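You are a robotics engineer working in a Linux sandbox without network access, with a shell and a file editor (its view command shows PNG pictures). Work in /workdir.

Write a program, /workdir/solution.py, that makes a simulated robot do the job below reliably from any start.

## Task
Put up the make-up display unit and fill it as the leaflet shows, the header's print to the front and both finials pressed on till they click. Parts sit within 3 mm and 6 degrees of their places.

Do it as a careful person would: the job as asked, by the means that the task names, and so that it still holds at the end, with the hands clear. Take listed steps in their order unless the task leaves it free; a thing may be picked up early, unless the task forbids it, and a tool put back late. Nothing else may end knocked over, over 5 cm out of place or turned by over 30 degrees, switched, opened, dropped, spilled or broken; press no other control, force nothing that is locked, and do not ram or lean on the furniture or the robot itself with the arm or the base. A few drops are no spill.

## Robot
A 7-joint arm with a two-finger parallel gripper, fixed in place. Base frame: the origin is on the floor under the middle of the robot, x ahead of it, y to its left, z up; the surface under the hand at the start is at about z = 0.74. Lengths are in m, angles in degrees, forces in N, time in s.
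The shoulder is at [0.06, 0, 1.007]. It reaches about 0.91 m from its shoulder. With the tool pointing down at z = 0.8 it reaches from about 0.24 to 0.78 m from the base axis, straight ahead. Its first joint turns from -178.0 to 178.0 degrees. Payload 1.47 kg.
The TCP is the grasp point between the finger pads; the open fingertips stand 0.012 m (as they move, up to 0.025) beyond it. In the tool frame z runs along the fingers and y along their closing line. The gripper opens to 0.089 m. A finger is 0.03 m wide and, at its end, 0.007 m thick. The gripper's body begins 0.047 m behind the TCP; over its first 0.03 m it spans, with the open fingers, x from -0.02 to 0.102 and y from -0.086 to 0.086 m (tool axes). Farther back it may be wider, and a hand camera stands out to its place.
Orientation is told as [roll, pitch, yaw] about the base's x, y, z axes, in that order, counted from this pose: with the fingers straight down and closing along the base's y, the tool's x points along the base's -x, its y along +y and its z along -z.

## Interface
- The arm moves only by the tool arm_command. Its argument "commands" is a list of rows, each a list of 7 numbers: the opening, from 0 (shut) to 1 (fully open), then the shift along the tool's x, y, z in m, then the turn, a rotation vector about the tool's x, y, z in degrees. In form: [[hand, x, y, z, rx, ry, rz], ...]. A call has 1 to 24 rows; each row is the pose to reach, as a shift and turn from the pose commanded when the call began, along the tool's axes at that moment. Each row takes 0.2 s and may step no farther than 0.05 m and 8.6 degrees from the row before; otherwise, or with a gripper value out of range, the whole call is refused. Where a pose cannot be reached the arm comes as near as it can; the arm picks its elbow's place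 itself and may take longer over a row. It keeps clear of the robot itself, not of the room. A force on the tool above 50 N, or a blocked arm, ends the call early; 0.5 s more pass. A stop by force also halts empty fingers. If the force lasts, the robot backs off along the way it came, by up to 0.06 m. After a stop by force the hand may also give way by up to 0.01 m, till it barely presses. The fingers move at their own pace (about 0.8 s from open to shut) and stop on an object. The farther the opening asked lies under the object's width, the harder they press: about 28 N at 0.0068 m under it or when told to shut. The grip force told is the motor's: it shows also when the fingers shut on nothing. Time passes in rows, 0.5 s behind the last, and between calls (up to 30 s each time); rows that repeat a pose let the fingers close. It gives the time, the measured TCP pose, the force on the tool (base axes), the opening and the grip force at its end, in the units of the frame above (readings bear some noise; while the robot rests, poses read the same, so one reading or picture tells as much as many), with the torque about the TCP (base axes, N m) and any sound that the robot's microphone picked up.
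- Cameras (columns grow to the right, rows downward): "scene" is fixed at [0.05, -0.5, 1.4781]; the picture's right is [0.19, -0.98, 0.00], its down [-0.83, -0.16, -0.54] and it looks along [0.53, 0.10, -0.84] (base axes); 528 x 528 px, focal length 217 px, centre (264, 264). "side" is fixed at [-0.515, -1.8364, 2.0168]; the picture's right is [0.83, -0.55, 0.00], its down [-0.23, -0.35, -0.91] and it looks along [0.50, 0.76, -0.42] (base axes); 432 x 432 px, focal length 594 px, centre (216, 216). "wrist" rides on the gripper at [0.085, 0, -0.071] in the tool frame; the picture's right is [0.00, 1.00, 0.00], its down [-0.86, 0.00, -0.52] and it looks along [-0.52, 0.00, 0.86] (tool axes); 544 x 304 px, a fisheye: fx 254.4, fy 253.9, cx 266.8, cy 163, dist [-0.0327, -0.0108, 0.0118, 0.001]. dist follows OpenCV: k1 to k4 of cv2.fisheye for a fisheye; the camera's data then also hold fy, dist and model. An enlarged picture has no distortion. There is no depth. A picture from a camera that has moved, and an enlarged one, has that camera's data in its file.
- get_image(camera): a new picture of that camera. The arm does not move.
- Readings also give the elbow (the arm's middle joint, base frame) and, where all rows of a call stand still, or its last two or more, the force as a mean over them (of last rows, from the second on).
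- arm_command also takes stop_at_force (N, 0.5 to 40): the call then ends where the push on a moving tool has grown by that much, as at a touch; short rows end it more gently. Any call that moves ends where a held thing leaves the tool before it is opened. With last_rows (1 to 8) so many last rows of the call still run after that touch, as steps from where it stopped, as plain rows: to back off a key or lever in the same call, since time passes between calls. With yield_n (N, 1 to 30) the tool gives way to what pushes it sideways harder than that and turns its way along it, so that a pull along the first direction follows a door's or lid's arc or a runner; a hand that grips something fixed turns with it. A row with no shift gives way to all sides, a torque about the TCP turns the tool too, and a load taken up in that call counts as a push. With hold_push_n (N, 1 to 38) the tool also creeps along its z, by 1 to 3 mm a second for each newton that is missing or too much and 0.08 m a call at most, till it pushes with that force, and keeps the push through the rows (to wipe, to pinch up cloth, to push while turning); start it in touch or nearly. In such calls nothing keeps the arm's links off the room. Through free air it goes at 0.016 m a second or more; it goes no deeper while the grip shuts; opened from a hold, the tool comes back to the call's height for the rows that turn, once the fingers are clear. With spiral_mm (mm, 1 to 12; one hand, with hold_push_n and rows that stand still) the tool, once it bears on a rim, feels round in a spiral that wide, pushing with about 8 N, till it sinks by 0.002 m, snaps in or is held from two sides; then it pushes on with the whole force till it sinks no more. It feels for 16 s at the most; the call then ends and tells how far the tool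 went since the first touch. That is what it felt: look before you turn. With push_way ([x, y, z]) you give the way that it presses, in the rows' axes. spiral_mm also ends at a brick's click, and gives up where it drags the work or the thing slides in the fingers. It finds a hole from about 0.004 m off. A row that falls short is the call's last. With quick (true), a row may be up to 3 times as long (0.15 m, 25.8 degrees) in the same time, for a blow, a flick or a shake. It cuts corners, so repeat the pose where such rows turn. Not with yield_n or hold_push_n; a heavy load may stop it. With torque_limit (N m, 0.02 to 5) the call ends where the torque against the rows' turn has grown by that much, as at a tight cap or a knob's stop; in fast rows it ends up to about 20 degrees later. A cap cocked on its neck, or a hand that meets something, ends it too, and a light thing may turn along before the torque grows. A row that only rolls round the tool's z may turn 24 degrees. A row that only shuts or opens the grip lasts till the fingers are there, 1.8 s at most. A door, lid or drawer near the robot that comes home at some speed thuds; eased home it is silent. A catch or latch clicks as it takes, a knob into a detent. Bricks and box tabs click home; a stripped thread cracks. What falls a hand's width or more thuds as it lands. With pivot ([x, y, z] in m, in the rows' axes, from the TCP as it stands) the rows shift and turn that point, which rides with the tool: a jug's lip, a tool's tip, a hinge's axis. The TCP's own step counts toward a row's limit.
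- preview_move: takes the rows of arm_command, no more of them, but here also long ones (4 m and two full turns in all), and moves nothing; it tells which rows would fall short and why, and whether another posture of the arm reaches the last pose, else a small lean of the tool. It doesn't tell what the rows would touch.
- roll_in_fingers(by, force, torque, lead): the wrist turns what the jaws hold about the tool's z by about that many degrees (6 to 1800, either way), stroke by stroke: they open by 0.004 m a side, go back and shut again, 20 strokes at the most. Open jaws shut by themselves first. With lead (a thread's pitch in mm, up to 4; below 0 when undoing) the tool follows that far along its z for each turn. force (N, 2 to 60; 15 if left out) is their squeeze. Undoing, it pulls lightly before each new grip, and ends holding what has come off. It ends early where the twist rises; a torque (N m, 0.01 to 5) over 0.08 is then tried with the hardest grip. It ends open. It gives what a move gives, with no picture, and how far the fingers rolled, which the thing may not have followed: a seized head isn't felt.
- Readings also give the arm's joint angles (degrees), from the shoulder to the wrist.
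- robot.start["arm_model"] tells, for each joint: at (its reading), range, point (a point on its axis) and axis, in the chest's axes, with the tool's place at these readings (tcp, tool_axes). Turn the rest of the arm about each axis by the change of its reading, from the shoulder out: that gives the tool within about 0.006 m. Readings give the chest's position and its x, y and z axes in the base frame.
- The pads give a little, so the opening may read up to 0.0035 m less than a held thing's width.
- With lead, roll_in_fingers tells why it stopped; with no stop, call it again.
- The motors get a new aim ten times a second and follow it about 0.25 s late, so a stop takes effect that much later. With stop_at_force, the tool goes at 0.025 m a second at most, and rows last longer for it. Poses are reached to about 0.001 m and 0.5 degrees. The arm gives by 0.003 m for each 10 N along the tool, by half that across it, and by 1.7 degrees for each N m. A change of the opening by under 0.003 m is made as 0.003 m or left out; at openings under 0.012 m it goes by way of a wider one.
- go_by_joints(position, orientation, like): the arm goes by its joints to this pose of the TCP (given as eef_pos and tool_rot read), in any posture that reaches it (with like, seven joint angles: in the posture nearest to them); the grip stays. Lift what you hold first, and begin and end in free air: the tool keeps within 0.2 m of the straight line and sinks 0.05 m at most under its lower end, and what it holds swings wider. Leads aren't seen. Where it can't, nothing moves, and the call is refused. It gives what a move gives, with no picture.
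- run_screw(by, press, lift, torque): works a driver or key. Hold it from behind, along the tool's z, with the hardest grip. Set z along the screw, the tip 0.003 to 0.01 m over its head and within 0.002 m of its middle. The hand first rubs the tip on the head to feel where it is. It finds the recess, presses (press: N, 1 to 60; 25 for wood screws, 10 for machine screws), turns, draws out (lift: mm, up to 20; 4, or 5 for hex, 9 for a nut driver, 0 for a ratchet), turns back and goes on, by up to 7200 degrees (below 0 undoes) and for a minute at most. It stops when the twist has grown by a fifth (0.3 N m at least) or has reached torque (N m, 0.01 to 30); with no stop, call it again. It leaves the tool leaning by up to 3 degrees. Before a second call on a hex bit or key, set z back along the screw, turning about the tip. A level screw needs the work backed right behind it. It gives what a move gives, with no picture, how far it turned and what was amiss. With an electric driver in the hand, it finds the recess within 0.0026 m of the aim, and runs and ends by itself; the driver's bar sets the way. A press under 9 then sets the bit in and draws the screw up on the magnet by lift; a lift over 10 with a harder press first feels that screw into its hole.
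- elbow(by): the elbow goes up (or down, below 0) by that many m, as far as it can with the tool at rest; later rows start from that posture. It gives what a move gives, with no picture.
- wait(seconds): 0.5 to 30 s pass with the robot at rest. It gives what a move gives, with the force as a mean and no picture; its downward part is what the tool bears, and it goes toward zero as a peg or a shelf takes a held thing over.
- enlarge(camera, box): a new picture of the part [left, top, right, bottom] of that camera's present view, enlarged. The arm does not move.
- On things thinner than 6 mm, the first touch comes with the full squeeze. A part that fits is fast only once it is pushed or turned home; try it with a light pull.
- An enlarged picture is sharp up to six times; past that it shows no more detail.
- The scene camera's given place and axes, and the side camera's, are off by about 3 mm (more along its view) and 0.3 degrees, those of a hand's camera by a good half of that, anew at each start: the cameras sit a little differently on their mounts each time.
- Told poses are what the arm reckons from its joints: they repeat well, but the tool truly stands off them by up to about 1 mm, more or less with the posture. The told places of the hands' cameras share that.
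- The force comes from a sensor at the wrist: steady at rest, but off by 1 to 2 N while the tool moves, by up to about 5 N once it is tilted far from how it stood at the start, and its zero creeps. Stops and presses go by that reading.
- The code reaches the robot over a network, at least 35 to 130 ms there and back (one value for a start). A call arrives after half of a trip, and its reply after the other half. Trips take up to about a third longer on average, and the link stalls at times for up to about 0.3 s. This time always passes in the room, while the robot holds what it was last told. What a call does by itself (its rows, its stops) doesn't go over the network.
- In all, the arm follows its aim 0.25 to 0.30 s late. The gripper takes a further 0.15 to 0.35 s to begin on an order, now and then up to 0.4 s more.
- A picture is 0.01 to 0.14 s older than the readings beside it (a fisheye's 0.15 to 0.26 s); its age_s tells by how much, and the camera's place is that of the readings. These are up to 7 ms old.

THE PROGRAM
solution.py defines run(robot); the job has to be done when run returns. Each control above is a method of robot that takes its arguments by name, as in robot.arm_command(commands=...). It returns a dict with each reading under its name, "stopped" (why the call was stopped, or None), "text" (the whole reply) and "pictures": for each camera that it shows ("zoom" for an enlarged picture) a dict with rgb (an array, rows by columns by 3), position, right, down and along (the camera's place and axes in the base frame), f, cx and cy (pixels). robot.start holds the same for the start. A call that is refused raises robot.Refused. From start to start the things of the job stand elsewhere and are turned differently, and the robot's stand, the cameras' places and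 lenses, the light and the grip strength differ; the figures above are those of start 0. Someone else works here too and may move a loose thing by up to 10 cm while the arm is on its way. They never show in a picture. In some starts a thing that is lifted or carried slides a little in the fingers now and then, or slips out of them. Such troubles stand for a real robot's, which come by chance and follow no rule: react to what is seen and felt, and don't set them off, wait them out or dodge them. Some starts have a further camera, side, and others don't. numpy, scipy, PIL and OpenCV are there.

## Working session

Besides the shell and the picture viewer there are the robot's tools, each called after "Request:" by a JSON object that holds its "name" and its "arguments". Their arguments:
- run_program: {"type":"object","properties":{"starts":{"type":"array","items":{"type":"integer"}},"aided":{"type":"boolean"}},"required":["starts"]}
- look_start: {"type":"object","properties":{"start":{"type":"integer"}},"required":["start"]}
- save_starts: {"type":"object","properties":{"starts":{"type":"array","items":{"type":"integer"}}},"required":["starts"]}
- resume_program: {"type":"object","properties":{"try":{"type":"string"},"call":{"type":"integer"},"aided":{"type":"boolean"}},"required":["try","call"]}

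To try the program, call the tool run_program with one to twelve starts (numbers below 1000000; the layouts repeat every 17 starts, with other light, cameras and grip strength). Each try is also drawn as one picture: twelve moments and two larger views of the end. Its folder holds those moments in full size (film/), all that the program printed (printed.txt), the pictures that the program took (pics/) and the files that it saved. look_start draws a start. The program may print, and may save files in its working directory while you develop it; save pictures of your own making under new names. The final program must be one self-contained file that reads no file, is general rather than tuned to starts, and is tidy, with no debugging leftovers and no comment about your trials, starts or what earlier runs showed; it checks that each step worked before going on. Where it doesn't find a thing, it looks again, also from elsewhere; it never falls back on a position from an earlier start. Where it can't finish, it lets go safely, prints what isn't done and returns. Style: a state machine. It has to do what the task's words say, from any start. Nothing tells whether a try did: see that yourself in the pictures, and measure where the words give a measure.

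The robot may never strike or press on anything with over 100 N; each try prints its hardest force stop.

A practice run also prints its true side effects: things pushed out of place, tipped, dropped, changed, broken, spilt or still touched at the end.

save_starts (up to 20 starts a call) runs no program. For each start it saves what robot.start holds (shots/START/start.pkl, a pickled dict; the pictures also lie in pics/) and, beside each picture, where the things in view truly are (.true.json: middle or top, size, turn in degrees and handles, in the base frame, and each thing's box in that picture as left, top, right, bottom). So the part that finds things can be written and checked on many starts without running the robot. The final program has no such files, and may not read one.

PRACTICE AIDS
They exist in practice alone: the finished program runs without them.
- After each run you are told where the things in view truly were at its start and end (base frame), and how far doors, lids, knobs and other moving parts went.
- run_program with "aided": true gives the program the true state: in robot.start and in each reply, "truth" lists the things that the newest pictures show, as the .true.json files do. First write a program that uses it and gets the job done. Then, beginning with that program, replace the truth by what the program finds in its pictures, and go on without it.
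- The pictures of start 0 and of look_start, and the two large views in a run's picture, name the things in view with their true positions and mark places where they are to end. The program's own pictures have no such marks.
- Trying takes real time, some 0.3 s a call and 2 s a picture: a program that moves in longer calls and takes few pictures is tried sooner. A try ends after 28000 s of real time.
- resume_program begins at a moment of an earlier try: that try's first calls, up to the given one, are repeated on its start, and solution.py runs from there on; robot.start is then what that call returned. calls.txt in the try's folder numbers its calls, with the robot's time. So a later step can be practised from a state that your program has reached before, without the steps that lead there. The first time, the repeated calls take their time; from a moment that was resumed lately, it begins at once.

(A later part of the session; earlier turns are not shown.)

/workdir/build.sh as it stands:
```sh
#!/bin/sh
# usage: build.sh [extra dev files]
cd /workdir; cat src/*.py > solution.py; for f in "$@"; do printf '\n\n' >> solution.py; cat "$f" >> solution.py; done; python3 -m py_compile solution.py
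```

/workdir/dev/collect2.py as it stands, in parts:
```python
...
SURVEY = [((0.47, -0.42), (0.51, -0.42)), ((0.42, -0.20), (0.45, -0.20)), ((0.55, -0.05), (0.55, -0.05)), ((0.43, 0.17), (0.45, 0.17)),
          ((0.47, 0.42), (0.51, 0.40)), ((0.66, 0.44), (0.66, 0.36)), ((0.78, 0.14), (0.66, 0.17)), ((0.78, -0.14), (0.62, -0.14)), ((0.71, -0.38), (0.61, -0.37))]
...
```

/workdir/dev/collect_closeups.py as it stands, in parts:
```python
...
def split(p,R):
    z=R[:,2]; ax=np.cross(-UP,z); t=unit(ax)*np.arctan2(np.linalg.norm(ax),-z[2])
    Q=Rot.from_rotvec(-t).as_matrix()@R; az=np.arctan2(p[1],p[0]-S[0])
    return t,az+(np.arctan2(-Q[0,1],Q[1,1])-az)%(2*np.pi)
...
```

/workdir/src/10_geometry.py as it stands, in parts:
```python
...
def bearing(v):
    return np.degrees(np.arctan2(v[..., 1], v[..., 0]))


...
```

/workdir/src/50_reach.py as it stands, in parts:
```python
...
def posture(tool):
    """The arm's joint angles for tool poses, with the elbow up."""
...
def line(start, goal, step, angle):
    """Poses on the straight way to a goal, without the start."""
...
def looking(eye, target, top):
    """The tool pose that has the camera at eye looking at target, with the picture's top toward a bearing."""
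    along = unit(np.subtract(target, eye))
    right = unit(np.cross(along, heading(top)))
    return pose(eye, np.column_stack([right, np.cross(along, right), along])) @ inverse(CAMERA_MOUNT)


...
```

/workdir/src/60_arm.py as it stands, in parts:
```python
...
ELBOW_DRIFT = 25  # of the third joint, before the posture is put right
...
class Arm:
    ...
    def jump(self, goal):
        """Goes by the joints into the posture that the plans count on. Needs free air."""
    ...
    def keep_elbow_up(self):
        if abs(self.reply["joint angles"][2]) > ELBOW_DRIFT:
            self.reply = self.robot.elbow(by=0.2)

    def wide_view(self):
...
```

Request:
{"name": "run_program", "arguments": {"starts": [0,1,2,3,4,5,6,7,8]}}

```text
start 0: the program crashed; ended at 27 s after 27 calls; force stops 0; side effects: none; picture: runs/009_start0/film.png
truly, at the start (base frame, m): tester unit base middle [0.548, -0.119, 0.763], turned -90.0 degrees; lipstick rail middle [0.617, 0.318, 0.764], turned 66.0 degrees; beige tester lipstick middle [0.444, 0.26, 0.785], turned 124.0 degrees; pink tester lipstick middle [0.585, 0.185, 0.785], turned 177.0 degrees; orange tester lipstick middle [0.518, 0.307, 0.785], turned -139.0 degrees; red tester lipstick middle [0.539, 0.21, 0.785], turned -128.0 degrees; purple tester lipstick middle [0.462, 0.144, 0.785], turned 50.0 degrees; brown tester lipstick middle [0.592, 0.112, 0.785], turned 152.0 degrees; pink shadow pot middle [0.425, -0.375, 0.757], turned 96.0 degrees; gold shadow pot middle [0.483, -0.292, 0.76], turned 172.0 degrees; teal shadow pot middle [0.396, -0.493, 0.752], turned -161.0 degrees; purple shadow pot middle [0.487, -0.38, 0.76], turned -89.0 degrees; light foundation bottle middle [0.613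, -0.452, 0.792], turned 150.0 degrees; dark foundation bottle middle [0.54, -0.398, 0.792], turned 50.0 degrees; grooved post middle [0.576, -0.313, 0.818], turned -89.0 degrees; grooved post middle [0.579, -0.513, 0.818], turned -89.0 degrees
truly, at the end (base frame, m): tester unit base middle [0.548, -0.119, 0.763], turned -90.0 degrees; lipstick rail middle [0.617, 0.318, 0.764], turned 66.0 degrees; beige tester lipstick middle [0.444, 0.26, 0.785], turned 124.0 degrees; pink tester lipstick middle [0.585, 0.185, 0.785], turned 177.0 degrees; orange tester lipstick middle [0.518, 0.307, 0.785], turned -139.0 degrees; red tester lipstick middle [0.539, 0.21, 0.785], turned -128.0 degrees; purple tester lipstick middle [0.462, 0.144, 0.785], turned 50.0 degrees; brown tester lipstick middle [0.592, 0.112, 0.785], turned 152.0 degrees; pink shadow pot middle [0.425, -0.375, 0.757], turned 96.0 degrees; gold shadow pot middle [0.483, -0.292, 0.76], turned 172.0 degrees; teal shadow pot middle [0.396, -0.493, 0.752], turned -161.0 degrees; purple shadow pot middle [0.487, -0.38, 0.76], turned -89.0 degrees; light foundation bottle middle [0.613, -0.452, 0.792], turned 150.0 degrees; dark foundation bottle middle [0.54, -0.398, 0.792], turned 50.0 degrees; grooved post middle [0.576, -0.313, 0.818], turned -89.0 degrees; grooved post middle [0.579, -0.513, 0.818], turned -89.0 degrees
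Traceback (most recent call last):
  File "solution.py", line 1568, in run
    arm.go(g,rest=2); views+=[arm.wide_view(),arm.close_view()]; log.append((arm.reply['joint angles'],posture(g).angles))
    ~~~~~~^^^^^^^^^^
  File "solution.py", line 1511, in go
    raise Trouble(f"the arm didn't get where it should ({self.reply['stopped'] or 'it fell short'})")
<run_path>.Trouble: the arm didn't get where it should (it fell short)

start 1: the program crashed; ended at 24 s after 27 calls; force stops 0; side effects: none; picture: runs/009_start1/film.png
truly, at the start (base frame, m): tester unit base middle [0.582, -0.07, 0.763], turned -90.0 degrees; lipstick rail middle [0.484, 0.293, 0.764], turned -15.0 degrees; beige tester lipstick middle [0.646, 0.115, 0.785], turned 52.0 degrees; pink tester lipstick middle [0.705, 0.271, 0.785], turned 42.0 degrees; orange tester lipstick middle [0.655, 0.163, 0.785], turned -27.0 degrees; red tester lipstick middle [0.692, 0.221, 0.785], turned 93.0 degrees; purple tester lipstick middle [0.662, 0.351, 0.785], turned 13.0 degrees; brown tester lipstick middle [0.493, 0.183, 0.785], turned -49.0 degrees; pink shadow pot middle [0.523, -0.355, 0.76], turned -166.0 degrees; gold shadow pot middle [0.552, -0.26, 0.76], turned 36.0 degrees; teal shadow pot middle [0.458, -0.468, 0.758], turned 176.0 degrees; purple shadow pot middle [0.64, -0.321, 0.76], turned -88.0 degrees; light foundation bottle middle [0.419, -0.272, 0.754], turned -90.0 degrees; dark foundation bottle middle [0.438, -0.377, 0.784], turned 92.0 degrees; grooved post middle [0.607, -0.26, 0.818], turned -90.0 degrees; grooved post middle [0.607, -0.46, 0.818], turned -90.0 degrees
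truly, at the end (base frame, m): tester unit base middle [0.582, -0.07, 0.763], turned -90.0 degrees; lipstick rail middle [0.484, 0.293, 0.764], turned -15.0 degrees; beige tester lipstick middle [0.646, 0.115, 0.785], turned 52.0 degrees; pink tester lipstick middle [0.705, 0.271, 0.785], turned 42.0 degrees; orange tester lipstick middle [0.655, 0.163, 0.785], turned -27.0 degrees; red tester lipstick middle [0.692, 0.221, 0.785], turned 93.0 degrees; purple tester lipstick middle [0.662, 0.351, 0.785], turned 13.0 degrees; brown tester lipstick middle [0.493, 0.183, 0.785], turned -49.0 degrees; pink shadow pot middle [0.523, -0.355, 0.76], turned -166.0 degrees; gold shadow pot middle [0.552, -0.26, 0.76], turned 36.0 degrees; teal shadow pot middle [0.458, -0.468, 0.758], turned 176.0 degrees; purple shadow pot middle [0.64, -0.321, 0.76], turned -88.0 degrees; light foundation bottle middle [0.419, -0.272, 0.754], turned -90.0 degrees; dark foundation bottle middle [0.438, -0.377, 0.784], turned 92.0 degrees; grooved post middle [0.607, -0.26, 0.818], turned -90.0 degrees; grooved post middle [0.607, -0.46, 0.818], turned -90.0 degrees
Traceback (most recent call last):
  File "solution.py", line 1568, in run
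    arm.go(g,rest=2); views+=[arm.wide_view(),arm.close_view()]; log.append((arm.reply['joint angles'],posture(g).angles))
    ~~~~~~^^^^^^^^^^
  File "solution.py", line 1511, in go
    raise Trouble(f"the arm didn't get where it should ({self.reply['stopped'] or 'it fell short'})")
<run_path>.Trouble: the arm didn't get where it should (it fell short)

start 2: the program crashed; ended at 25 s after 27 calls; force stops 0; side effects: none; picture: runs/009_start2/film.png
truly, at the start (base frame, m): tester unit base middle [0.532, -0.12, 0.763], turned -90.0 degrees; lipstick rail middle [0.407, 0.247, 0.763], turned -127.0 degrees; beige tester lipstick middle [0.695, 0.143, 0.749], turned -66.0 degrees; pink tester lipstick middle [0.532, 0.221, 0.785], turned -18.0 degrees; orange tester lipstick middle [0.649, 0.319, 0.785], turned -164.0 degrees; red tester lipstick middle [0.52, 0.303, 0.785], turned -177.0 degrees; purple tester lipstick middle [0.574, 0.287, 0.785], turned 45.0 degrees; brown tester lipstick middle [0.503, 0.269, 0.785], turned -25.0 degrees; pink shadow pot middle [0.387, -0.333, 0.752], turned -24.0 degrees; gold shadow pot middle [0.456, -0.309, 0.76], turned 112.0 degrees; teal shadow pot middle [0.49, -0.52, 0.76], turned -87.0 degrees; purple shadow pot middle [0.483, -0.385, 0.76], turned -87.0 degrees; light foundation bottle middle [0.58, -0.391, 0.792], turned 78.0 degrees; dark foundation bottle middle [0.473, -0.445, 0.792], turned -59.0 degrees; grooved post middle [0.569, -0.314, 0.818], turned -87.0 degrees; grooved post middle [0.58, -0.514, 0.818], turned -87.0 degrees
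truly, at the end (base frame, m): tester unit base middle [0.532, -0.12, 0.763], turned -90.0 degrees; lipstick rail middle [0.407, 0.247, 0.763], turned -127.0 degrees; beige tester lipstick middle [0.695, 0.143, 0.749], turned -66.0 degrees; pink tester lipstick middle [0.532, 0.221, 0.785], turned -18.0 degrees; orange tester lipstick middle [0.649, 0.319, 0.785], turned -164.0 degrees; red tester lipstick middle [0.52, 0.303, 0.785], turned -177.0 degrees; purple tester lipstick middle [0.574, 0.287, 0.785], turned 45.0 degrees; brown tester lipstick middle [0.503, 0.269, 0.785], turned -25.0 degrees; pink shadow pot middle [0.387, -0.333, 0.752], turned -24.0 degrees; gold shadow pot middle [0.456, -0.309, 0.76], turned 112.0 degrees; teal shadow pot middle [0.49, -0.52, 0.76], turned -87.0 degrees; purple shadow pot middle [0.483, -0.385, 0.76], turned -87.0 degrees; light foundation bottle middle [0.58, -0.391, 0.792], turned 78.0 degrees; dark foundation bottle middle [0.473, -0.445, 0.792], turned -59.0 degrees; grooved post middle [0.569, -0.314, 0.818], turned -87.0 degrees; grooved post middle [0.58, -0.514, 0.818], turned -87.0 degrees
Traceback (most recent call last):
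  File "solution.py", line 1568, in run
    arm.go(g,rest=2); views+=[arm.wide_view(),arm.close_view()]; log.append((arm.reply['joint angles'],posture(g).angles))
    ~~~~~~^^^^^^^^^^
  File "solution.py", line 1511, in go
    raise Trouble(f"the arm didn't get where it should ({self.reply['stopped'] or 'it fell short'})")
<run_path>.Trouble: the arm didn't get where it should (it fell short)

start 3: the program crashed; ended at 26 s after 27 calls; force stops 0; side effects: none; picture: runs/009_start3/film.png
truly, at the start (base frame, m): tester unit base middle [0.669, -0.029, 0.763], turned -90.0 degrees; lipstick rail middle [0.527, 0.272, 0.764], turned -145.0 degrees; beige tester lipstick middle [0.609, 0.402, 0.785], turned 71.0 degrees; pink tester lipstick middle [0.657, 0.328, 0.785], turned -141.0 degrees; orange tester lipstick middle [0.659, 0.17, 0.785], turned 6.0 degrees; red tester lipstick middle [0.458, 0.417, 0.749], turned -99.0 degrees; purple tester lipstick middle [0.686, 0.28, 0.785], turned 82.0 degrees; brown tester lipstick middle [0.696, 0.396, 0.785], turned 62.0 degrees; pink shadow pot middle [0.643, -0.295, 0.76], turned 9.0 degrees; gold shadow pot middle [0.519, -0.202, 0.76], turned 120.0 degrees; teal shadow pot middle [0.508, -0.392, 0.758], turned -90.0 degrees; purple shadow pot middle [0.567, -0.276, 0.76], turned -90.0 degrees; light foundation bottle middle [0.619, -0.353, 0.792], turned -35.0 degrees; dark foundation bottle middle [0.589, -0.223, 0.792], turned 116.0 degrees; grooved post middle [0.657, -0.21, 0.818], turned -90.0 degrees; grooved post middle [0.657, -0.41, 0.818], turned -90.0 degrees
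truly, at the end (base frame, m): tester unit base middle [0.669, -0.029, 0.763], turned -90.0 degrees; lipstick rail middle [0.527, 0.272, 0.764], turned -145.0 degrees; beige tester lipstick middle [0.609, 0.402, 0.785], turned 71.0 degrees; pink tester lipstick middle [0.657, 0.328, 0.785], turned -141.0 degrees; orange tester lipstick middle [0.659, 0.17, 0.785], turned 6.0 degrees; red tester lipstick middle [0.458, 0.417, 0.749], turned -99.0 degrees; purple tester lipstick middle [0.686, 0.28, 0.785], turned 82.0 degrees; brown tester lipstick middle [0.696, 0.396, 0.785], turned 62.0 degrees; pink shadow pot middle [0.643, -0.295, 0.76], turned 9.0 degrees; gold shadow pot middle [0.519, -0.202, 0.76], turned 120.0 degrees; teal shadow pot middle [0.508, -0.392, 0.758], turned -90.0 degrees; purple shadow pot middle [0.567, -0.276, 0.76], turned -90.0 degrees; light foundation bottle middle [0.619, -0.353, 0.792], turned -35.0 degrees; dark foundation bottle middle [0.589, -0.223, 0.792], turned 116.0 degrees; grooved post middle [0.657, -0.21, 0.818], turned -90.0 degrees; grooved post middle [0.657, -0.41, 0.818], turned -90.0 degrees
Traceback (most recent call last):
  File "solution.py", line 1568, in run
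    arm.go(g,rest=2); views+=[arm.wide_view(),arm.close_view()]; log.append((arm.reply['joint angles'],posture(g).angles))
    ~~~~~~^^^^^^^^^^
  File "solution.py", line 1511, in go
    raise Trouble(f"the arm didn't get where it should ({self.reply['stopped'] or 'it fell short'})")
<run_path>.Trouble: the arm didn't get where it should (it fell short)

start 4: the program crashed; ended at 25 s after 27 calls; force stops 0; side effects: none; picture: runs/009_start4/film.png
truly, at the start (base frame, m): tester unit base middle [0.435, -0.079, 0.763], turned 5.0 degrees; lipstick rail middle [0.371, 0.23, 0.764], turned 135.0 degrees; beige tester lipstick middle [0.512, 0.258, 0.785], turned -129.0 degrees; pink tester lipstick middle [0.557, 0.101, 0.785], turned -33.0 degrees; orange tester lipstick middle [0.512, 0.213, 0.785], turned -37.0 degrees; red tester lipstick middle [0.507, 0.098, 0.785], turned 32.0 degrees; purple tester lipstick middle [0.633, 0.278, 0.751], turned -118.0 degrees; brown tester lipstick middle [0.566, 0.426, 0.749], turned -1.0 degrees; pink shadow pot middle [0.356, -0.435, 0.758], turned 124.0 degrees; gold shadow pot middle [0.432, -0.241, 0.76], turned -44.0 degrees; teal shadow pot middle [0.438, -0.466, 0.76], turned -177.0 degrees; purple shadow pot middle [0.368, -0.342, 0.76], turned 9.0 degrees; light foundation bottle middle [0.421, -0.348, 0.792], turned 91.0 degrees; dark foundation bottle middle [0.546, -0.272, 0.792], turned -3.0 degrees; grooved post middle [0.507, -0.26, 0.818], turned -90.0 degrees; grooved post middle [0.507, -0.46, 0.818], turned -90.0 degrees
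truly, at the end (base frame, m): tester unit base middle [0.435, -0.079, 0.763], turned 5.0 degrees; lipstick rail middle [0.371, 0.23, 0.764], turned 135.0 degrees; beige tester lipstick middle [0.512, 0.258, 0.785], turned -129.0 degrees; pink tester lipstick middle [0.557, 0.101, 0.785], turned -33.0 degrees; orange tester lipstick middle [0.512, 0.213, 0.785], turned -37.0 degrees; red tester lipstick middle [0.507, 0.098, 0.785], turned 32.0 degrees; purple tester lipstick middle [0.633, 0.278, 0.751], turned -118.0 degrees; brown tester lipstick middle [0.566, 0.426, 0.749], turned -1.0 degrees; pink shadow pot middle [0.356, -0.435, 0.758], turned 124.0 degrees; gold shadow pot middle [0.432, -0.241, 0.76], turned -44.0 degrees; teal shadow pot middle [0.438, -0.466, 0.76], turned -177.0 degrees; purple shadow pot middle [0.368, -0.342, 0.76], turned 9.0 degrees; light foundation bottle middle [0.421, -0.348, 0.792], turned 91.0 degrees; dark foundation bottle middle [0.546, -0.272, 0.792], turned -3.0 degrees; grooved post middle [0.507, -0.26, 0.818], turned -90.0 degrees; grooved post middle [0.507, -0.46, 0.818], turned -90.0 degrees
Traceback (most recent call last):
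  File "solution.py", line 1568, in run
    arm.go(g,rest=2); views+=[arm.wide_view(),arm.close_view()]; log.append((arm.reply['joint angles'],posture(g).angles))
    ~~~~~~^^^^^^^^^^
  File "solution.py", line 1511, in go
    raise Trouble(f"the arm didn't get where it should ({self.reply['stopped'] or 'it fell short'})")
<run_path>.Trouble: the arm didn't get where it should (it fell short)

start 5: the program crashed; ended at 25 s after 27 calls; force stops 0; side effects: none; picture: runs/009_start5/film.png
truly, at the start (base frame, m): tester unit base middle [0.54, -0.069, 0.763], turned -93.0 degrees; lipstick rail middle [0.468, 0.338, 0.764], turned 95.0 degrees; beige tester lipstick middle [0.607, 0.099, 0.785], turned -11.0 degrees; pink tester lipstick middle [0.532, 0.103, 0.785], turned -175.0 degrees; orange tester lipstick middle [0.348, 0.173, 0.749], turned 9.0 degrees; red tester lipstick middle [0.672, 0.347, 0.768], turned -81.0 degrees; purple tester lipstick middle [0.663, 0.257, 0.777], turned 128.0 degrees; brown tester lipstick middle [0.577, 0.134, 0.785], turned -2.0 degrees; pink shadow pot middle [0.39, -0.345, 0.752], turned -155.0 degrees; gold shadow pot middle [0.512, -0.256, 0.76], turned 162.0 degrees; teal shadow pot middle [0.525, -0.394, 0.76], turned 176.0 degrees; purple shadow pot middle [0.509, -0.321, 0.76], turned 180.0 degrees; light foundation bottle middle [0.453, -0.316, 0.792], turned 150.0 degrees; dark foundation bottle middle [0.59, -0.334, 0.792], turned -11.0 degrees; grooved post middle [0.557, -0.26, 0.818], turned -90.0 degrees; grooved post middle [0.557, -0.46, 0.818], turned -90.0 degrees
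truly, at the end (base frame, m): tester unit base middle [0.54, -0.069, 0.763], turned -93.0 degrees; lipstick rail middle [0.468, 0.338, 0.764], turned 95.0 degrees; beige tester lipstick middle [0.607, 0.099, 0.785], turned -11.0 degrees; pink tester lipstick middle [0.532, 0.103, 0.785], turned -175.0 degrees; orange tester lipstick middle [0.348, 0.173, 0.749], turned 9.0 degrees; red tester lipstick middle [0.672, 0.347, 0.768], turned -81.0 degrees; purple tester lipstick middle [0.663, 0.257, 0.777], turned 128.0 degrees; brown tester lipstick middle [0.577, 0.134, 0.785], turned -2.0 degrees; pink shadow pot middle [0.39, -0.345, 0.752], turned -155.0 degrees; gold shadow pot middle [0.512, -0.256, 0.76], turned 162.0 degrees; teal shadow pot middle [0.525, -0.394, 0.76], turned 176.0 degrees; purple shadow pot middle [0.509, -0.321, 0.76], turned 180.0 degrees; light foundation bottle middle [0.453, -0.316, 0.792], turned 150.0 degrees; dark foundation bottle middle [0.59, -0.334, 0.792], turned -11.0 degrees; grooved post middle [0.557, -0.26, 0.818], turned -90.0 degrees; grooved post middle [0.557, -0.46, 0.818], turned -90.0 degrees
Traceback (most recent call last):
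  File "solution.py", line 1568, in run
    arm.go(g,rest=2); views+=[arm.wide_view(),arm.close_view()]; log.append((arm.reply['joint angles'],posture(g).angles))
    ~~~~~~^^^^^^^^^^
  File "solution.py", line 1511, in go
    raise Trouble(f"the arm didn't get where it should ({self.reply['stopped'] or 'it fell short'})")
<run_path>.Trouble: the arm didn't get where it should (it fell short)

start 6: the program crashed; ended at 25 s after 27 calls; force stops 0; side effects: none; picture: runs/009_start6/film.png
truly, at the start (base frame, m): tester unit base middle [0.602, -0.102, 0.763], turned -2.0 degrees; lipstick rail middle [0.492, 0.154, 0.764], turned -8.0 degrees; beige tester lipstick middle [0.57, 0.313, 0.785], turned 162.0 degrees; pink tester lipstick middle [0.693, 0.13, 0.785], turned -121.0 degrees; orange tester lipstick middle [0.71, 0.248, 0.777], turned 149.0 degrees; red tester lipstick middle [0.61, 0.276, 0.785], turned 90.0 degrees; purple tester lipstick middle [0.705, 0.035, 0.749], turned 97.0 degrees; brown tester lipstick middle [0.562, 0.262, 0.785], turned 54.0 degrees; pink shadow pot middle [0.533, -0.457, 0.76], turned -84.0 degrees; gold shadow pot middle [0.5, -0.306, 0.76], turned 95.0 degrees; teal shadow pot middle [0.478, -0.503, 0.758], turned -176.0 degrees; purple shadow pot middle [0.47, -0.436, 0.758], turned 88.0 degrees; light foundation bottle middle [0.64, -0.377, 0.792], turned -117.0 degrees; dark foundation bottle middle [0.574, -0.515, 0.792], turned 77.0 degrees; grooved post middle [0.608, -0.314, 0.818], turned -84.0 degrees; grooved post middle [0.629, -0.513, 0.818], turned -84.0 degrees
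truly, at the end (base frame, m): tester unit base middle [0.602, -0.102, 0.763], turned -2.0 degrees; lipstick rail middle [0.492, 0.154, 0.764], turned -8.0 degrees; beige tester lipstick middle [0.57, 0.313, 0.785], turned 162.0 degrees; pink tester lipstick middle [0.693, 0.13, 0.785], turned -121.0 degrees; orange tester lipstick middle [0.71, 0.248, 0.777], turned 149.0 degrees; red tester lipstick middle [0.61, 0.276, 0.785], turned 90.0 degrees; purple tester lipstick middle [0.705, 0.035, 0.749], turned 97.0 degrees; brown tester lipstick middle [0.562, 0.262, 0.785], turned 54.0 degrees; pink shadow pot middle [0.533, -0.457, 0.76], turned -84.0 degrees; gold shadow pot middle [0.5, -0.306, 0.76], turned 95.0 degrees; teal shadow pot middle [0.478, -0.503, 0.758], turned -176.0 degrees; purple shadow pot middle [0.47, -0.436, 0.758], turned 88.0 degrees; light foundation bottle middle [0.64, -0.377, 0.792], turned -117.0 degrees; dark foundation bottle middle [0.574, -0.515, 0.792], turned 77.0 degrees; grooved post middle [0.608, -0.314, 0.818], turned -84.0 degrees; grooved post middle [0.629, -0.513, 0.818], turned -84.0 degrees
Traceback (most recent call last):
  File "solution.py", line 1568, in run
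    arm.go(g,rest=2); views+=[arm.wide_view(),arm.close_view()]; log.append((arm.reply['joint angles'],posture(g).angles))
    ~~~~~~^^^^^^^^^^
  File "solution.py", line 1511, in go
    raise Trouble(f"the arm didn't get where it should ({self.reply['stopped'] or 'it fell short'})")
<run_path>.Trouble: the arm didn't get where it should (it fell short)

start 7: the program crashed; ended at 26 s after 27 calls; force stops 0; side effects: none; picture: runs/009_start7/film.png
truly, at the start (base frame, m): tester unit base middle [0.582, 0.03, 0.763], turned -90.0 degrees; lipstick rail middle [0.522, 0.35, 0.764], turned -92.0 degrees; beige tester lipstick middle [0.645, 0.469, 0.777], turned -180.0 degrees; pink tester lipstick middle [0.435, 0.378, 0.749], turned -25.0 degrees; orange tester lipstick middle [0.696, 0.438, 0.785], turned -139.0 degrees; red tester lipstick middle [0.455, 0.292, 0.777], turned -89.0 degrees; purple tester lipstick middle [0.566, 0.217, 0.785], turned -86.0 degrees; brown tester lipstick middle [0.637, 0.376, 0.785], turned 16.0 degrees; pink shadow pot middle [0.479, -0.247, 0.76], turned -176.0 degrees; gold shadow pot middle [0.457, -0.146, 0.758], turned 39.0 degrees; teal shadow pot middle [0.517, -0.362, 0.76], turned -90.0 degrees; purple shadow pot middle [0.608, -0.221, 0.76], turned -110.0 degrees; light foundation bottle middle [0.548, -0.28, 0.792], turned -116.0 degrees; dark foundation bottle middle [0.412, -0.311, 0.754], turned -90.0 degrees; grooved post middle [0.607, -0.16, 0.818], turned -90.0 degrees; grooved post middle [0.607, -0.36, 0.818], turned -90.0 degrees
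truly, at the end (base frame, m): tester unit base middle [0.582, 0.03, 0.763], turned -90.0 degrees; lipstick rail middle [0.522, 0.35, 0.764], turned -92.0 degrees; beige tester lipstick middle [0.645, 0.469, 0.777], turned -180.0 degrees; pink tester lipstick middle [0.435, 0.378, 0.749], turned -25.0 degrees; orange tester lipstick middle [0.696, 0.438, 0.785], turned -139.0 degrees; red tester lipstick middle [0.455, 0.292, 0.777], turned -89.0 degrees; purple tester lipstick middle [0.566, 0.217, 0.785], turned -86.0 degrees; brown tester lipstick middle [0.637, 0.376, 0.785], turned 16.0 degrees; pink shadow pot middle [0.479, -0.247, 0.76], turned -176.0 degrees; gold shadow pot middle [0.457, -0.146, 0.758], turned 39.0 degrees; teal shadow pot middle [0.517, -0.362, 0.76], turned -90.0 degrees; purple shadow pot middle [0.608, -0.221, 0.76], turned -110.0 degrees; light foundation bottle middle [0.548, -0.28, 0.792], turned -116.0 degrees; dark foundation bottle middle [0.412, -0.311, 0.754], turned -90.0 degrees; grooved post middle [0.607, -0.16, 0.818], turned -90.0 degrees; grooved post middle [0.607, -0.36, 0.818], turned -90.0 degrees
Traceback (most recent call last):
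  File "solution.py", line 1568, in run
    arm.go(g,rest=2); views+=[arm.wide_view(),arm.close_view()]; log.append((arm.reply['joint angles'],posture(g).angles))
    ~~~~~~^^^^^^^^^^
  File "solution.py", line 1511, in go
    raise Trouble(f"the arm didn't get where it should ({self.reply['stopped'] or 'it fell short'})")
<run_path>.Trouble: the arm didn't get where it should (it fell short)

start 8: the program crashed; ended at 25 s after 27 calls; force stops 0; side effects: none; picture: runs/009_start8/film.png
truly, at the start (base frame, m): tester unit base middle [0.632, -0.02, 0.763], turned -90.0 degrees; lipstick rail middle [0.551, 0.308, 0.764], turned -94.0 degrees; beige tester lipstick middle [0.798, 0.328, 0.754], turned -101.0 degrees; pink tester lipstick middle [0.465, 0.426, 0.749], turned 152.0 degrees; orange tester lipstick middle [0.464, 0.296, 0.749], turned -95.0 degrees; red tester lipstick middle [0.665, 0.228, 0.785], turned 58.0 degrees; purple tester lipstick middle [0.732, 0.231, 0.785], turned -174.0 degrees; brown tester lipstick middle [0.618, 0.255, 0.785], turned 133.0 degrees; pink shadow pot middle [0.492, -0.33, 0.752], turned -37.0 degrees; gold shadow pot middle [0.567, -0.208, 0.76], turned -90.0 degrees; teal shadow pot middle [0.526, -0.4, 0.76], turned -12.0 degrees; purple shadow pot middle [0.567, -0.276, 0.76], turned -90.0 degrees; light foundation bottle middle [0.593, -0.352, 0.792], turned -98.0 degrees; dark foundation bottle middle [0.658, -0.306, 0.792], turned 105.0 degrees; grooved post middle [0.657, -0.21, 0.818], turned -90.0 degrees; grooved post middle [0.657, -0.41, 0.818], turned -90.0 degrees
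truly, at the end (base frame, m): tester unit base middle [0.632, -0.02, 0.763], turned -90.0 degrees; lipstick rail middle [0.551, 0.308, 0.764], turned -94.0 degrees; beige tester lipstick middle [0.798, 0.328, 0.754], turned -101.0 degrees; pink tester lipstick middle [0.465, 0.426, 0.749], turned 152.0 degrees; orange tester lipstick middle [0.464, 0.296, 0.749], turned -95.0 degrees; red tester lipstick middle [0.665, 0.228, 0.785], turned 58.0 degrees; purple tester lipstick middle [0.732, 0.231, 0.785], turned -174.0 degrees; brown tester lipstick middle [0.618, 0.255, 0.785], turned 133.0 degrees; pink shadow pot middle [0.492, -0.33, 0.752], turned -37.0 degrees; gold shadow pot middle [0.567, -0.208, 0.76], turned -90.0 degrees; teal shadow pot middle [0.526, -0.4, 0.76], turned -12.0 degrees; purple shadow pot middle [0.567, -0.276, 0.76], turned -90.0 degrees; light foundation bottle middle [0.593, -0.352, 0.792], turned -98.0 degrees; dark foundation bottle middle [0.658, -0.306, 0.792], turned 105.0 degrees; grooved post middle [0.657, -0.21, 0.818], turned -90.0 degrees; grooved post middle [0.657, -0.41, 0.818], turned -90.0 degrees
Traceback (most recent call last):
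  File "solution.py", line 1568, in run
    arm.go(g,rest=2); views+=[arm.wide_view(),arm.close_view()]; log.append((arm.reply['joint angles'],posture(g).angles))
    ~~~~~~^^^^^^^^^^
  File "solution.py", line 1511, in go
    raise Trouble(f"the arm didn't get where it should ({self.reply['stopped'] or 'it fell short'})")
<run_path>.Trouble: the arm didn't get where it should (it fell short)
```

```bash
cd /workdir; tail -4 runs/009_start0/calls.txt | cut -c1-700; ls runs/009_start0 runs/009_start0/pics | head -20; python3 - <<'E'
exec(open('/workdir/dev/common.py').read()); exec(open('/workdir/dev/collect2.py').read())
G=[looking([*eye,1.15],[*target,0.76],0.3*bearing(np.array(eye))) for eye,target in SURVEY]
for a,b in zip(G,G[1:]):
    p=posture(line(a,b,0.01,2)); print(p.stretch.min().round(3),p.stretch.max().round(3),p.angles[-1].round(0))
E
```

```text
24 25.2 s arm_command
25 25.3 s get_image
26 25.4 s enlarge
27 27.2 s arm_command
runs/009_start0:
calls.txt
film
film.png
pics
printed.txt
solution.py

runs/009_start0/pics:
000_scene.json
000_scene.png
000_side.json
000_side.png
000_wrist.json
000_wrist.png
005_wrist.json
005_wrist.png
006_zoom.json
006_zoom.png
008_wrist.json
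0.284 0.434 [-37. -41.  -0. 152.  27.  41. -45.]
0.284 0.338 [ -7. -26.  -0. 141.   5.  34.  -9.]
0.279 0.333 [ 32. -43.   0. 153. -22.  41.  38.]
0.285 0.447 [ 54.  -1.   0. 116. -38.  45.  63.]
0.454 0.594 [ 43.  31.   0.  71. -28.  62.  40.]
0.572 0.599 [12. 28.  0. 68.  3. 69.  8.]
0.596 0.621 [-12.  33.  -0.  57.   0.  81.  -9.]
0.609 0.619 [-34.  35.  -0.  58.   7.  72. -27.]
```

```bash
cd /workdir; cat > dev/rec.py <<'E'
import time as _time, pickle as _pickle, traceback as _tb
_log=open('log.txt','w')
def note(*a): print(*a,file=_log,flush=True)
np.set_printoptions(precision=4,suppress=True,linewidth=220)
class _Rec:
    def __init__(s,r): s._r=r; s.start=r.start; s.Refused=r.Refused; s.n=0; s.truth={}
    def __getattr__(s,name):
        def call(**kw):
            s.n+=1
            try: r=getattr(s._r,name)(**kw)
            except s.Refused as e: note(f'#{s.n} {name} REFUSED {e}'); raise
            if name in('get_image','enlarge'): note(f'#{s.n} {name} {kw.get("box","")}')
            else:
                o={k:v for k,v in kw.items() if k not in('commands','like')}
                if 'commands' in kw: o['n']=len(kw['commands']); o['last']=np.round(kw['commands'][-1],4).tolist()
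                extra=[l for l in r['text'].split('\n') if not l.startswith(('t:','eef_pos','tool_rot','wrist_force','moment','gripper_','joint angles','elbow','chest'))]
                note(f'#{s.n} {name} {o} -> t{r["t"]} p{r["eef_pos"]} r{r["tool_rot"]} F{r["wrist_force"]} w{r["gripper_width"]} q{[round(x) for x in r["joint angles"]]} stop={r["stopped"]} | {" ".join(extra)}')
            return r
        return call
_run=run
def run(robot):
    try: _run(_Rec(robot))
    except Exception: note(_tb.format_exc()); print('EXC',_tb.format_exc()[-300:])
E
./build.sh dev/collect2.py dev/rec.py
```

```text
(no output)
```

Request:
{"name": "run_program", "arguments": {"starts": [0], "aided": true}}

```text
start 0: the program ran to its end; ended at 27 s after 27 calls; force stops 0; side effects: none; picture: runs/010_start0/film.png
truly, at the start (base frame, m): tester unit base middle [0.548, -0.119, 0.763], turned -90.0 degrees; lipstick rail middle [0.617, 0.318, 0.764], turned 66.0 degrees; beige tester lipstick middle [0.444, 0.26, 0.785], turned 124.0 degrees; pink tester lipstick middle [0.585, 0.185, 0.785], turned 177.0 degrees; orange tester lipstick middle [0.518, 0.307, 0.785], turned -139.0 degrees; red tester lipstick middle [0.539, 0.21, 0.785], turned -128.0 degrees; purple tester lipstick middle [0.462, 0.144, 0.785], turned 50.0 degrees; brown tester lipstick middle [0.592, 0.112, 0.785], turned 152.0 degrees; pink shadow pot middle [0.425, -0.375, 0.757], turned 96.0 degrees; gold shadow pot middle [0.483, -0.292, 0.76], turned 172.0 degrees; teal shadow pot middle [0.396, -0.493, 0.752], turned -161.0 degrees; purple shadow pot middle [0.487, -0.38, 0.76], turned -89.0 degrees; light foundation bottle middle [0.613, -0.452, 0.792], turned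 150.0 degrees; dark foundation bottle middle [0.54, -0.398, 0.792], turned 50.0 degrees; grooved post middle [0.576, -0.313, 0.818], turned -89.0 degrees; grooved post middle [0.579, -0.513, 0.818], turned -89.0 degrees
truly, at the end (base frame, m): tester unit base middle [0.548, -0.119, 0.763], turned -90.0 degrees; lipstick rail middle [0.617, 0.318, 0.764], turned 66.0 degrees; beige tester lipstick middle [0.444, 0.26, 0.785], turned 124.0 degrees; pink tester lipstick middle [0.585, 0.185, 0.785], turned 177.0 degrees; orange tester lipstick middle [0.518, 0.307, 0.785], turned -139.0 degrees; red tester lipstick middle [0.539, 0.21, 0.785], turned -128.0 degrees; purple tester lipstick middle [0.462, 0.144, 0.785], turned 50.0 degrees; brown tester lipstick middle [0.592, 0.112, 0.785], turned 152.0 degrees; pink shadow pot middle [0.425, -0.375, 0.757], turned 96.0 degrees; gold shadow pot middle [0.483, -0.292, 0.76], turned 172.0 degrees; teal shadow pot middle [0.396, -0.493, 0.752], turned -161.0 degrees; purple shadow pot middle [0.487, -0.38, 0.76], turned -89.0 degrees; light foundation bottle middle [0.613, -0.452, 0.792], turned 150.0 degrees; dark foundation bottle middle [0.54, -0.398, 0.792], turned 50.0 degrees; grooved post middle [0.576, -0.313, 0.818], turned -89.0 degrees; grooved post middle [0.579, -0.513, 0.818], turned -89.0 degrees
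EXC view()]; log.append((arm.reply['joint angles'],posture(g).angles))
    ~~~~~~^^^^^^^^^^
  File "solution.py", line 1511, in go
    raise Trouble(f"the arm didn't get where it should ({self.reply['stopped'] or 'it fell short'})")
<run_path>.Trouble: the arm didn't get where it should (it fell short)
```

```bash
cd /workdir; grep -v -e get_image -e enlarge runs/010_start0/log.txt | cut -c1-520
```

```text
#1 arm_command {'n': 6, 'last': [1.0, 0.0, -0.0001, -0.0709, 0.0, 0.0, 0.0]} -> t1.8 p[0.4394, -0.1452, 1.0997] r[0.0, -0.1, 0.2] F[-0.1, 0.0, -0.5] w0.0888 q[-43, -15, 18, 110, 5, 84, 155] stop=None | joints allow a turn about the tool's z of: [20.0, -340.0]
#2 go_by_joints {'position': [0.4453824392903239, -0.4114640959418196, 1.042670395292748], 'orientation': [-1.593412750926564, 36.83611446801445, 166.50919154869032]} -> t6.8 p[0.4451, -0.4114, 1.0422] r[-1.8, 36.8, 166.4] F[-0.2, 0.3, -0.2] w0.0888 q[-44, -2, -9, 118, 37, 42, -64] stop=None | 
#3 arm_command {'n': 3, 'last': [1.0, 0.0005, -0.0, -0.0002, -0.1412, 0.0335, -0.0884]} -> t8.1 p[0.446, -0.4118, 1.0427] r[-1.2, 37.0, 166.7] F[0.1, 0.3, 0.0] w0.0888 q[-44, -2, -9, 118, 37, 41, -64] stop=None | mean force: [0.02, 0.24, 0.01] joints allow a turn about the tool's z of: [240.0, -110.0]
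#6 arm_command {'n': 7, 'last': [1.0, -0.0815, -0.2003, -0.058, 2.6198, -1.5813, -4.2028]} -> t10.3 p[0.3914, -0.1943, 1.0444] r[-0.6, 35.3, 172.2] F[-0.3, 0.3, -0.1] w0.0888 q[-42, -41, 4, 151, 30, 43, -48] stop=None | mean force: [-0.18, 0.91, -0.09] joints allow a turn about the tool's z of: [100.0, -200.0]
#9 arm_command {'n': 7, 'last': [1.0, 0.0834, -0.1605, 0.0591, 2.8205, -4.1922, -5.2009]} -> t12.6 p[0.5145, -0.0486, 1.0465] r[-0.4, 31.3, 178.0] F[0.0, 0.2, 0.1] w0.0888 q[-38, -29, 28, 139, 29, 38, -26] stop=None | mean force: [0.12, 0.21, 0.05] joints allow a turn about the tool's z of: [230.0, -210.0]
#12 arm_command {'n': 8, 'last': [1.0, -0.1062, -0.2114, -0.0602, 3.8961, 2.7416, -7.3193]} -> t15.4 p[0.3979, 0.1665, 1.0441] r[0.6, 34.0, -173.0] F[0.0, 0.3, 0.0] w0.0888 q[-7, -53, 34, 152, 25, 43, 3] stop=None | mean force: [-0.23, 0.44, 0.0] joints allow a turn about the tool's z of: [0.0, -240.0]
#15 arm_command {'n': 8, 'last': [1.0, 0.0626, -0.2336, 0.0409, 0.3992, 2.4362, -6.8913]} -> t17.8 p[0.4459, 0.407, 1.0435] r[4.7, 36.1, -165.0] F[-0.1, 0.2, 0.0] w0.0888 q[-37, -26, 82, 118, 2, 37, 36] stop=None | mean force: [0.21, 0.46, 0.01] joints allow a turn about the tool's z of: [10.0, -230.0]
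#18 arm_command {'n': 6, 'last': [1.0, 0.1436, 0.0317, 0.1008, -7.5555, -7.3515, -2.3425]} -> t19.9 p[0.6244, 0.4142, 1.0492] r[13.4, 28.4, -163.2] F[0.0, 0.1, 0.2] w0.0888 q[-101, -43, 122, 71, 16, 60, 18] stop=None | mean force: [0.47, 0.47, 0.23] joints allow a turn about the tool's z of: [170.0, -210.0]
#21 arm_command {'n': 9, 'last': [1.0, 0.0133, 0.2772, 0.0594, 13.1943, -15.0134, 13.1284]} -> t22.6 p[0.7145, 0.1449, 1.0604] r[-5.6, 14.2, -178.2] F[-0.1, 0.1, 0.2] w0.0888 q[-138, -36, 130, 67, 34, 74, -6] stop=None | mean force: [-0.1, 0.13, 0.07] joints allow a turn about the tool's z of: [190.0, -180.0]
#24 arm_command {'n': 9, 'last': [1.0, -0.0144, 0.2794, -0.0382, -7.7892, -5.1688, 4.7676]} -> t25.2 p[0.7054, -0.1373, 1.0674] r[1.1, 9.0, 176.9] F[-0.1, 0.2, -0.1] w0.0888 q[-164, -42, 126, 56, 35, 86, -24] stop=None | mean force: [-0.08, 0.1, -0.07] joints allow a turn about the tool's z of: [200.0, -150.0]
#27 arm_command {'n': 8, 'last': [1.0, -0.0443, 0.2368, 0.0069, -0.7794, 7.6097, 5.1332]} -> t27.2 p[0.6587, -0.3342, 1.0597] r[1.0, 15.7, 172.7] F[-0.2, 0.1, 0.1] w0.0888 q[-175, -59, 91, 57, 74, 94, -47] stop=None | out of reach, approached as far as the arm can: row 5 (row 5: joint 1 at its end (1 is at the shoulder); short by 0.028 m and 1.0 degrees) joints allow a turn about the tool's z of: [220.0, -130.0]
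Traceback (most recent call last):
  File "solution.py", line 1601, in run
    try: _run(_Rec(robot))
         ~~~~^^^^^^^^^^^^^
  File "solution.py", line 1568, in run
    arm.go(g,rest=2); views+=[arm.wide_view(),arm.close_view()]; log.append((arm.reply['joint angles'],posture(g).angles))
    ~~~~~~^^^^^^^^^^
  File "solution.py", line 1511, in go
    raise Trouble(f"the arm didn't get where it should ({self.reply['stopped'] or 'it fell short'})")
<run_path>.Trouble: the arm didn't get where it should (it fell short)
```

```bash
cd /workdir; python3 - <<'E'
p='src/60_arm.py'; s=open(p).read()
s=s.replace('''        if abs(self.reply["joint angles"][2]) > ELBOW_DRIFT:
            self.reply = self.robot.elbow(by=0.2)
''','''        """Straight moves let the elbow wander, till the joints reach their ends."""
        if abs(self.reply["joint angles"][2]) > ELBOW_DRIFT:
            self.reply = self.robot.elbow(by=0.2)
        if abs(self.reply["joint angles"][2]) > ELBOW_DRIFT:
            self.jump(self.tool)
''')
open(p,'w').write(s)
E
sed -i 's/arm.go(g,rest=2)/arm.keep_elbow_up(); arm.go(g,rest=2)/' dev/collect2.py; ./build.sh dev/collect2.py dev/rec.py
```

```text
(no output)
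```

Request:
{"name": "run_program", "arguments": {"starts": [0], "aided": true}}

```text
start 0: the program ran to its end; ended at 52 s after 46 calls; force stops 0; side effects: none; picture: runs/011_start0/film.png
truly, at the start (base frame, m): tester unit base middle [0.548, -0.119, 0.763], turned -90.0 degrees; lipstick rail middle [0.617, 0.318, 0.764], turned 66.0 degrees; beige tester lipstick middle [0.444, 0.26, 0.785], turned 124.0 degrees; pink tester lipstick middle [0.585, 0.185, 0.785], turned 177.0 degrees; orange tester lipstick middle [0.518, 0.307, 0.785], turned -139.0 degrees; red tester lipstick middle [0.539, 0.21, 0.785], turned -128.0 degrees; purple tester lipstick middle [0.462, 0.144, 0.785], turned 50.0 degrees; brown tester lipstick middle [0.592, 0.112, 0.785], turned 152.0 degrees; pink shadow pot middle [0.425, -0.375, 0.757], turned 96.0 degrees; gold shadow pot middle [0.483, -0.292, 0.76], turned 172.0 degrees; teal shadow pot middle [0.396, -0.493, 0.752], turned -161.0 degrees; purple shadow pot middle [0.487, -0.38, 0.76], turned -89.0 degrees; light foundation bottle middle [0.613, -0.452, 0.792], turned 150.0 degrees; dark foundation bottle middle [0.54, -0.398, 0.792], turned 50.0 degrees; grooved post middle [0.576, -0.313, 0.818], turned -89.0 degrees; grooved post middle [0.579, -0.513, 0.818], turned -89.0 degrees
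truly, at the end (base frame, m): tester unit base middle [0.548, -0.119, 0.763], turned -90.0 degrees; lipstick rail middle [0.617, 0.318, 0.764], turned 66.0 degrees; beige tester lipstick middle [0.444, 0.26, 0.785], turned 124.0 degrees; pink tester lipstick middle [0.585, 0.185, 0.785], turned 177.0 degrees; orange tester lipstick middle [0.518, 0.307, 0.785], turned -139.0 degrees; red tester lipstick middle [0.539, 0.21, 0.785], turned -128.0 degrees; purple tester lipstick middle [0.462, 0.144, 0.785], turned 50.0 degrees; brown tester lipstick middle [0.592, 0.112, 0.785], turned 152.0 degrees; pink shadow pot middle [0.425, -0.375, 0.757], turned 96.0 degrees; gold shadow pot middle [0.483, -0.292, 0.76], turned 172.0 degrees; teal shadow pot middle [0.396, -0.493, 0.752], turned -161.0 degrees; purple shadow pot middle [0.487, -0.38, 0.76], turned -89.0 degrees; light foundation bottle middle [0.613, -0.452, 0.792], turned 150.0 degrees; dark foundation bottle middle [0.54, -0.398, 0.792], turned 50.0 degrees; grooved post middle [0.576, -0.313, 0.818], turned -89.0 degrees; grooved post middle [0.579, -0.513, 0.818], turned -89.0 degrees
51.5
```

```bash
cd /workdir; grep -v -e get_image -e enlarge runs/011_start0/log.txt | sed "s/{.*}//; s/F\[[^]]*\]//; s/mean force: \[[^]]*\]//; s/joints allow a turn about the tool's z of//" | cut -c1-250
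```

```text
#1 arm_command  -> t1.8 p[0.4394, -0.1452, 1.0997] r[0.0, -0.1, 0.2]  w0.0888 q[-43, -15, 18, 110, 5, 84, 155] stop=None | : [20.0, -340.0]
#2 go_by_joints  -> t6.8 p[0.4451, -0.4114, 1.0422] r[-1.8, 36.8, 166.4]  w0.0888 q[-44, -2, -9, 118, 37, 42, -64] stop=None | 
#3 arm_command  -> t8.1 p[0.446, -0.4118, 1.0427] r[-1.2, 37.0, 166.7]  w0.0888 q[-44, -2, -9, 118, 37, 41, -64] stop=None |  : [240.0, -110.0]
#6 arm_command  -> t10.3 p[0.3914, -0.1943, 1.0444] r[-0.6, 35.3, 172.2]  w0.0888 q[-42, -41, 4, 151, 30, 43, -48] stop=None |  : [100.0, -200.0]
#9 arm_command  -> t12.6 p[0.5145, -0.0483, 1.0468] r[-0.4, 31.4, 177.9]  w0.0888 q[-38, -29, 28, 139, 29, 38, -26] stop=None |  : [230.0, -210.0]
#12 elbow  -> t13.9 p[0.5143, -0.0484, 1.047] r[-0.4, 31.4, 177.9]  w0.0888 q[-26, -27, 18, 140, 20, 36, -19] stop=None | out of reach, approached as far as the arm can: row 1
#13 arm_command  -> t16.1 p[0.3982, 0.1656, 1.0433] r[0.4, 34.0, -173.1]  w0.0888 q[-6, -52, 33, 153, 24, 42, 3] stop=None |  : [0.0, -240.0]
#16 elbow  -> t17.9 p[0.3984, 0.166, 1.0433] r[0.4, 33.9, -173.2]  w0.0888 q[28, -44, 3, 153, -18, 41, 35] stop=None | out of reach, approached as far as the arm can: row 1
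#17 arm_command  -> t20.1 p[0.4448, 0.4075, 1.0435] r[5.2, 36.1, -164.3]  w0.0888 q[23, -1, 31, 116, -37, 45, 62] stop=None |  : [110.0, -230.0]
#20 elbow  -> t21.2 p[0.4448, 0.4072, 1.0435] r[5.2, 36.2, -164.3]  w0.0888 q[23, -2, 31, 116, -37, 45, 62] stop=None | out of reach, approached as far as the arm can: row 1
#21 go_by_joints  -> t22.6 p[0.4448, 0.4072, 1.0435] r[5.2, 36.2, -164.3]  w0.0888 q[23, -2, 31, 116, -37, 45, 62] stop=None | 
#22 arm_command  -> t24.4 p[0.6238, 0.4133, 1.0493] r[12.8, 28.6, -163.8]  w0.0888 q[27, 33, 25, 70, -43, 67, 46] stop=None |  : [130.0, -230.0]
#25 elbow  -> t25.9 p[0.6241, 0.4134, 1.0495] r[13.2, 28.5, -163.6]  w0.0888 q[41, 31, 4, 70, -30, 63, 41] stop=None | out of reach, approached as far as the arm can: row 1
#26 arm_command  -> t28.3 p[0.715, 0.1457, 1.06] r[-5.5, 14.4, -178.4]  w0.0888 q[8, 28, 5, 69, 0, 68, 10] stop=None |  : [170.0, -200.0]
#29 arm_command  -> t30.9 p[0.7074, -0.1371, 1.0677] r[1.0, 8.7, 177.6]  w0.0888 q[-11, 34, -2, 56, 2, 82, -10] stop=None |  : [190.0, -170.0]
#32 arm_command  -> t33.4 p[0.6481, -0.3718, 1.0582] r[0.8, 16.7, 171.5]  w0.0888 q[-32, 35, -5, 59, 10, 71, -28] stop=None |  : [210.0, -160.0]
#35 arm_command  -> t39.2 p[0.5476, -0.1186, 1.0198] r[-0.1, 0.1, 56.4]  w0.0888 q[-2, 5, -12, 103, 1, 72, 109] stop=None |  : [60.0, -280.0]
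#37 arm_command  -> t40.8 p[0.5476, -0.1189, 0.93] r[-0.1, 0.1, 56.4]  w0.0888 q[-2, 8, -12, 113, 2, 58, 109] stop=None |  : [70.0, -280.0]
#39 arm_command  -> t43.7 p[0.5477, -0.1189, 0.9297] r[0.2, -0.2, 125.9]  w0.0888 q[-6, 8, -8, 113, 1, 59, 39] stop=None |  : [140.0, -210.0]
#41 arm_command  -> t47.0 p[0.5481, -0.1195, 0.9302] r[0.0, 0.1, -153.7]  w0.0888 q[-11, 8, -3, 113, 1, 58, -40] stop=None |  : [220.0, -130.0]
#43 arm_command  -> t50.0 p[0.5474, -0.1188, 0.9299] r[0.0, 0.0, -83.5]  w0.0888 q[-15, 8, 1, 114, 0, 58, -110] stop=None |  : [290.0, -60.0]
#45 arm_command  -> t51.5 p[0.5473, -0.1189, 1.0204] r[0.1, 0.0, -83.6]  w0.0888 q[-15, 4, 1, 103, 0, 73, -110] stop=None |  : [280.0, -60.0]
```

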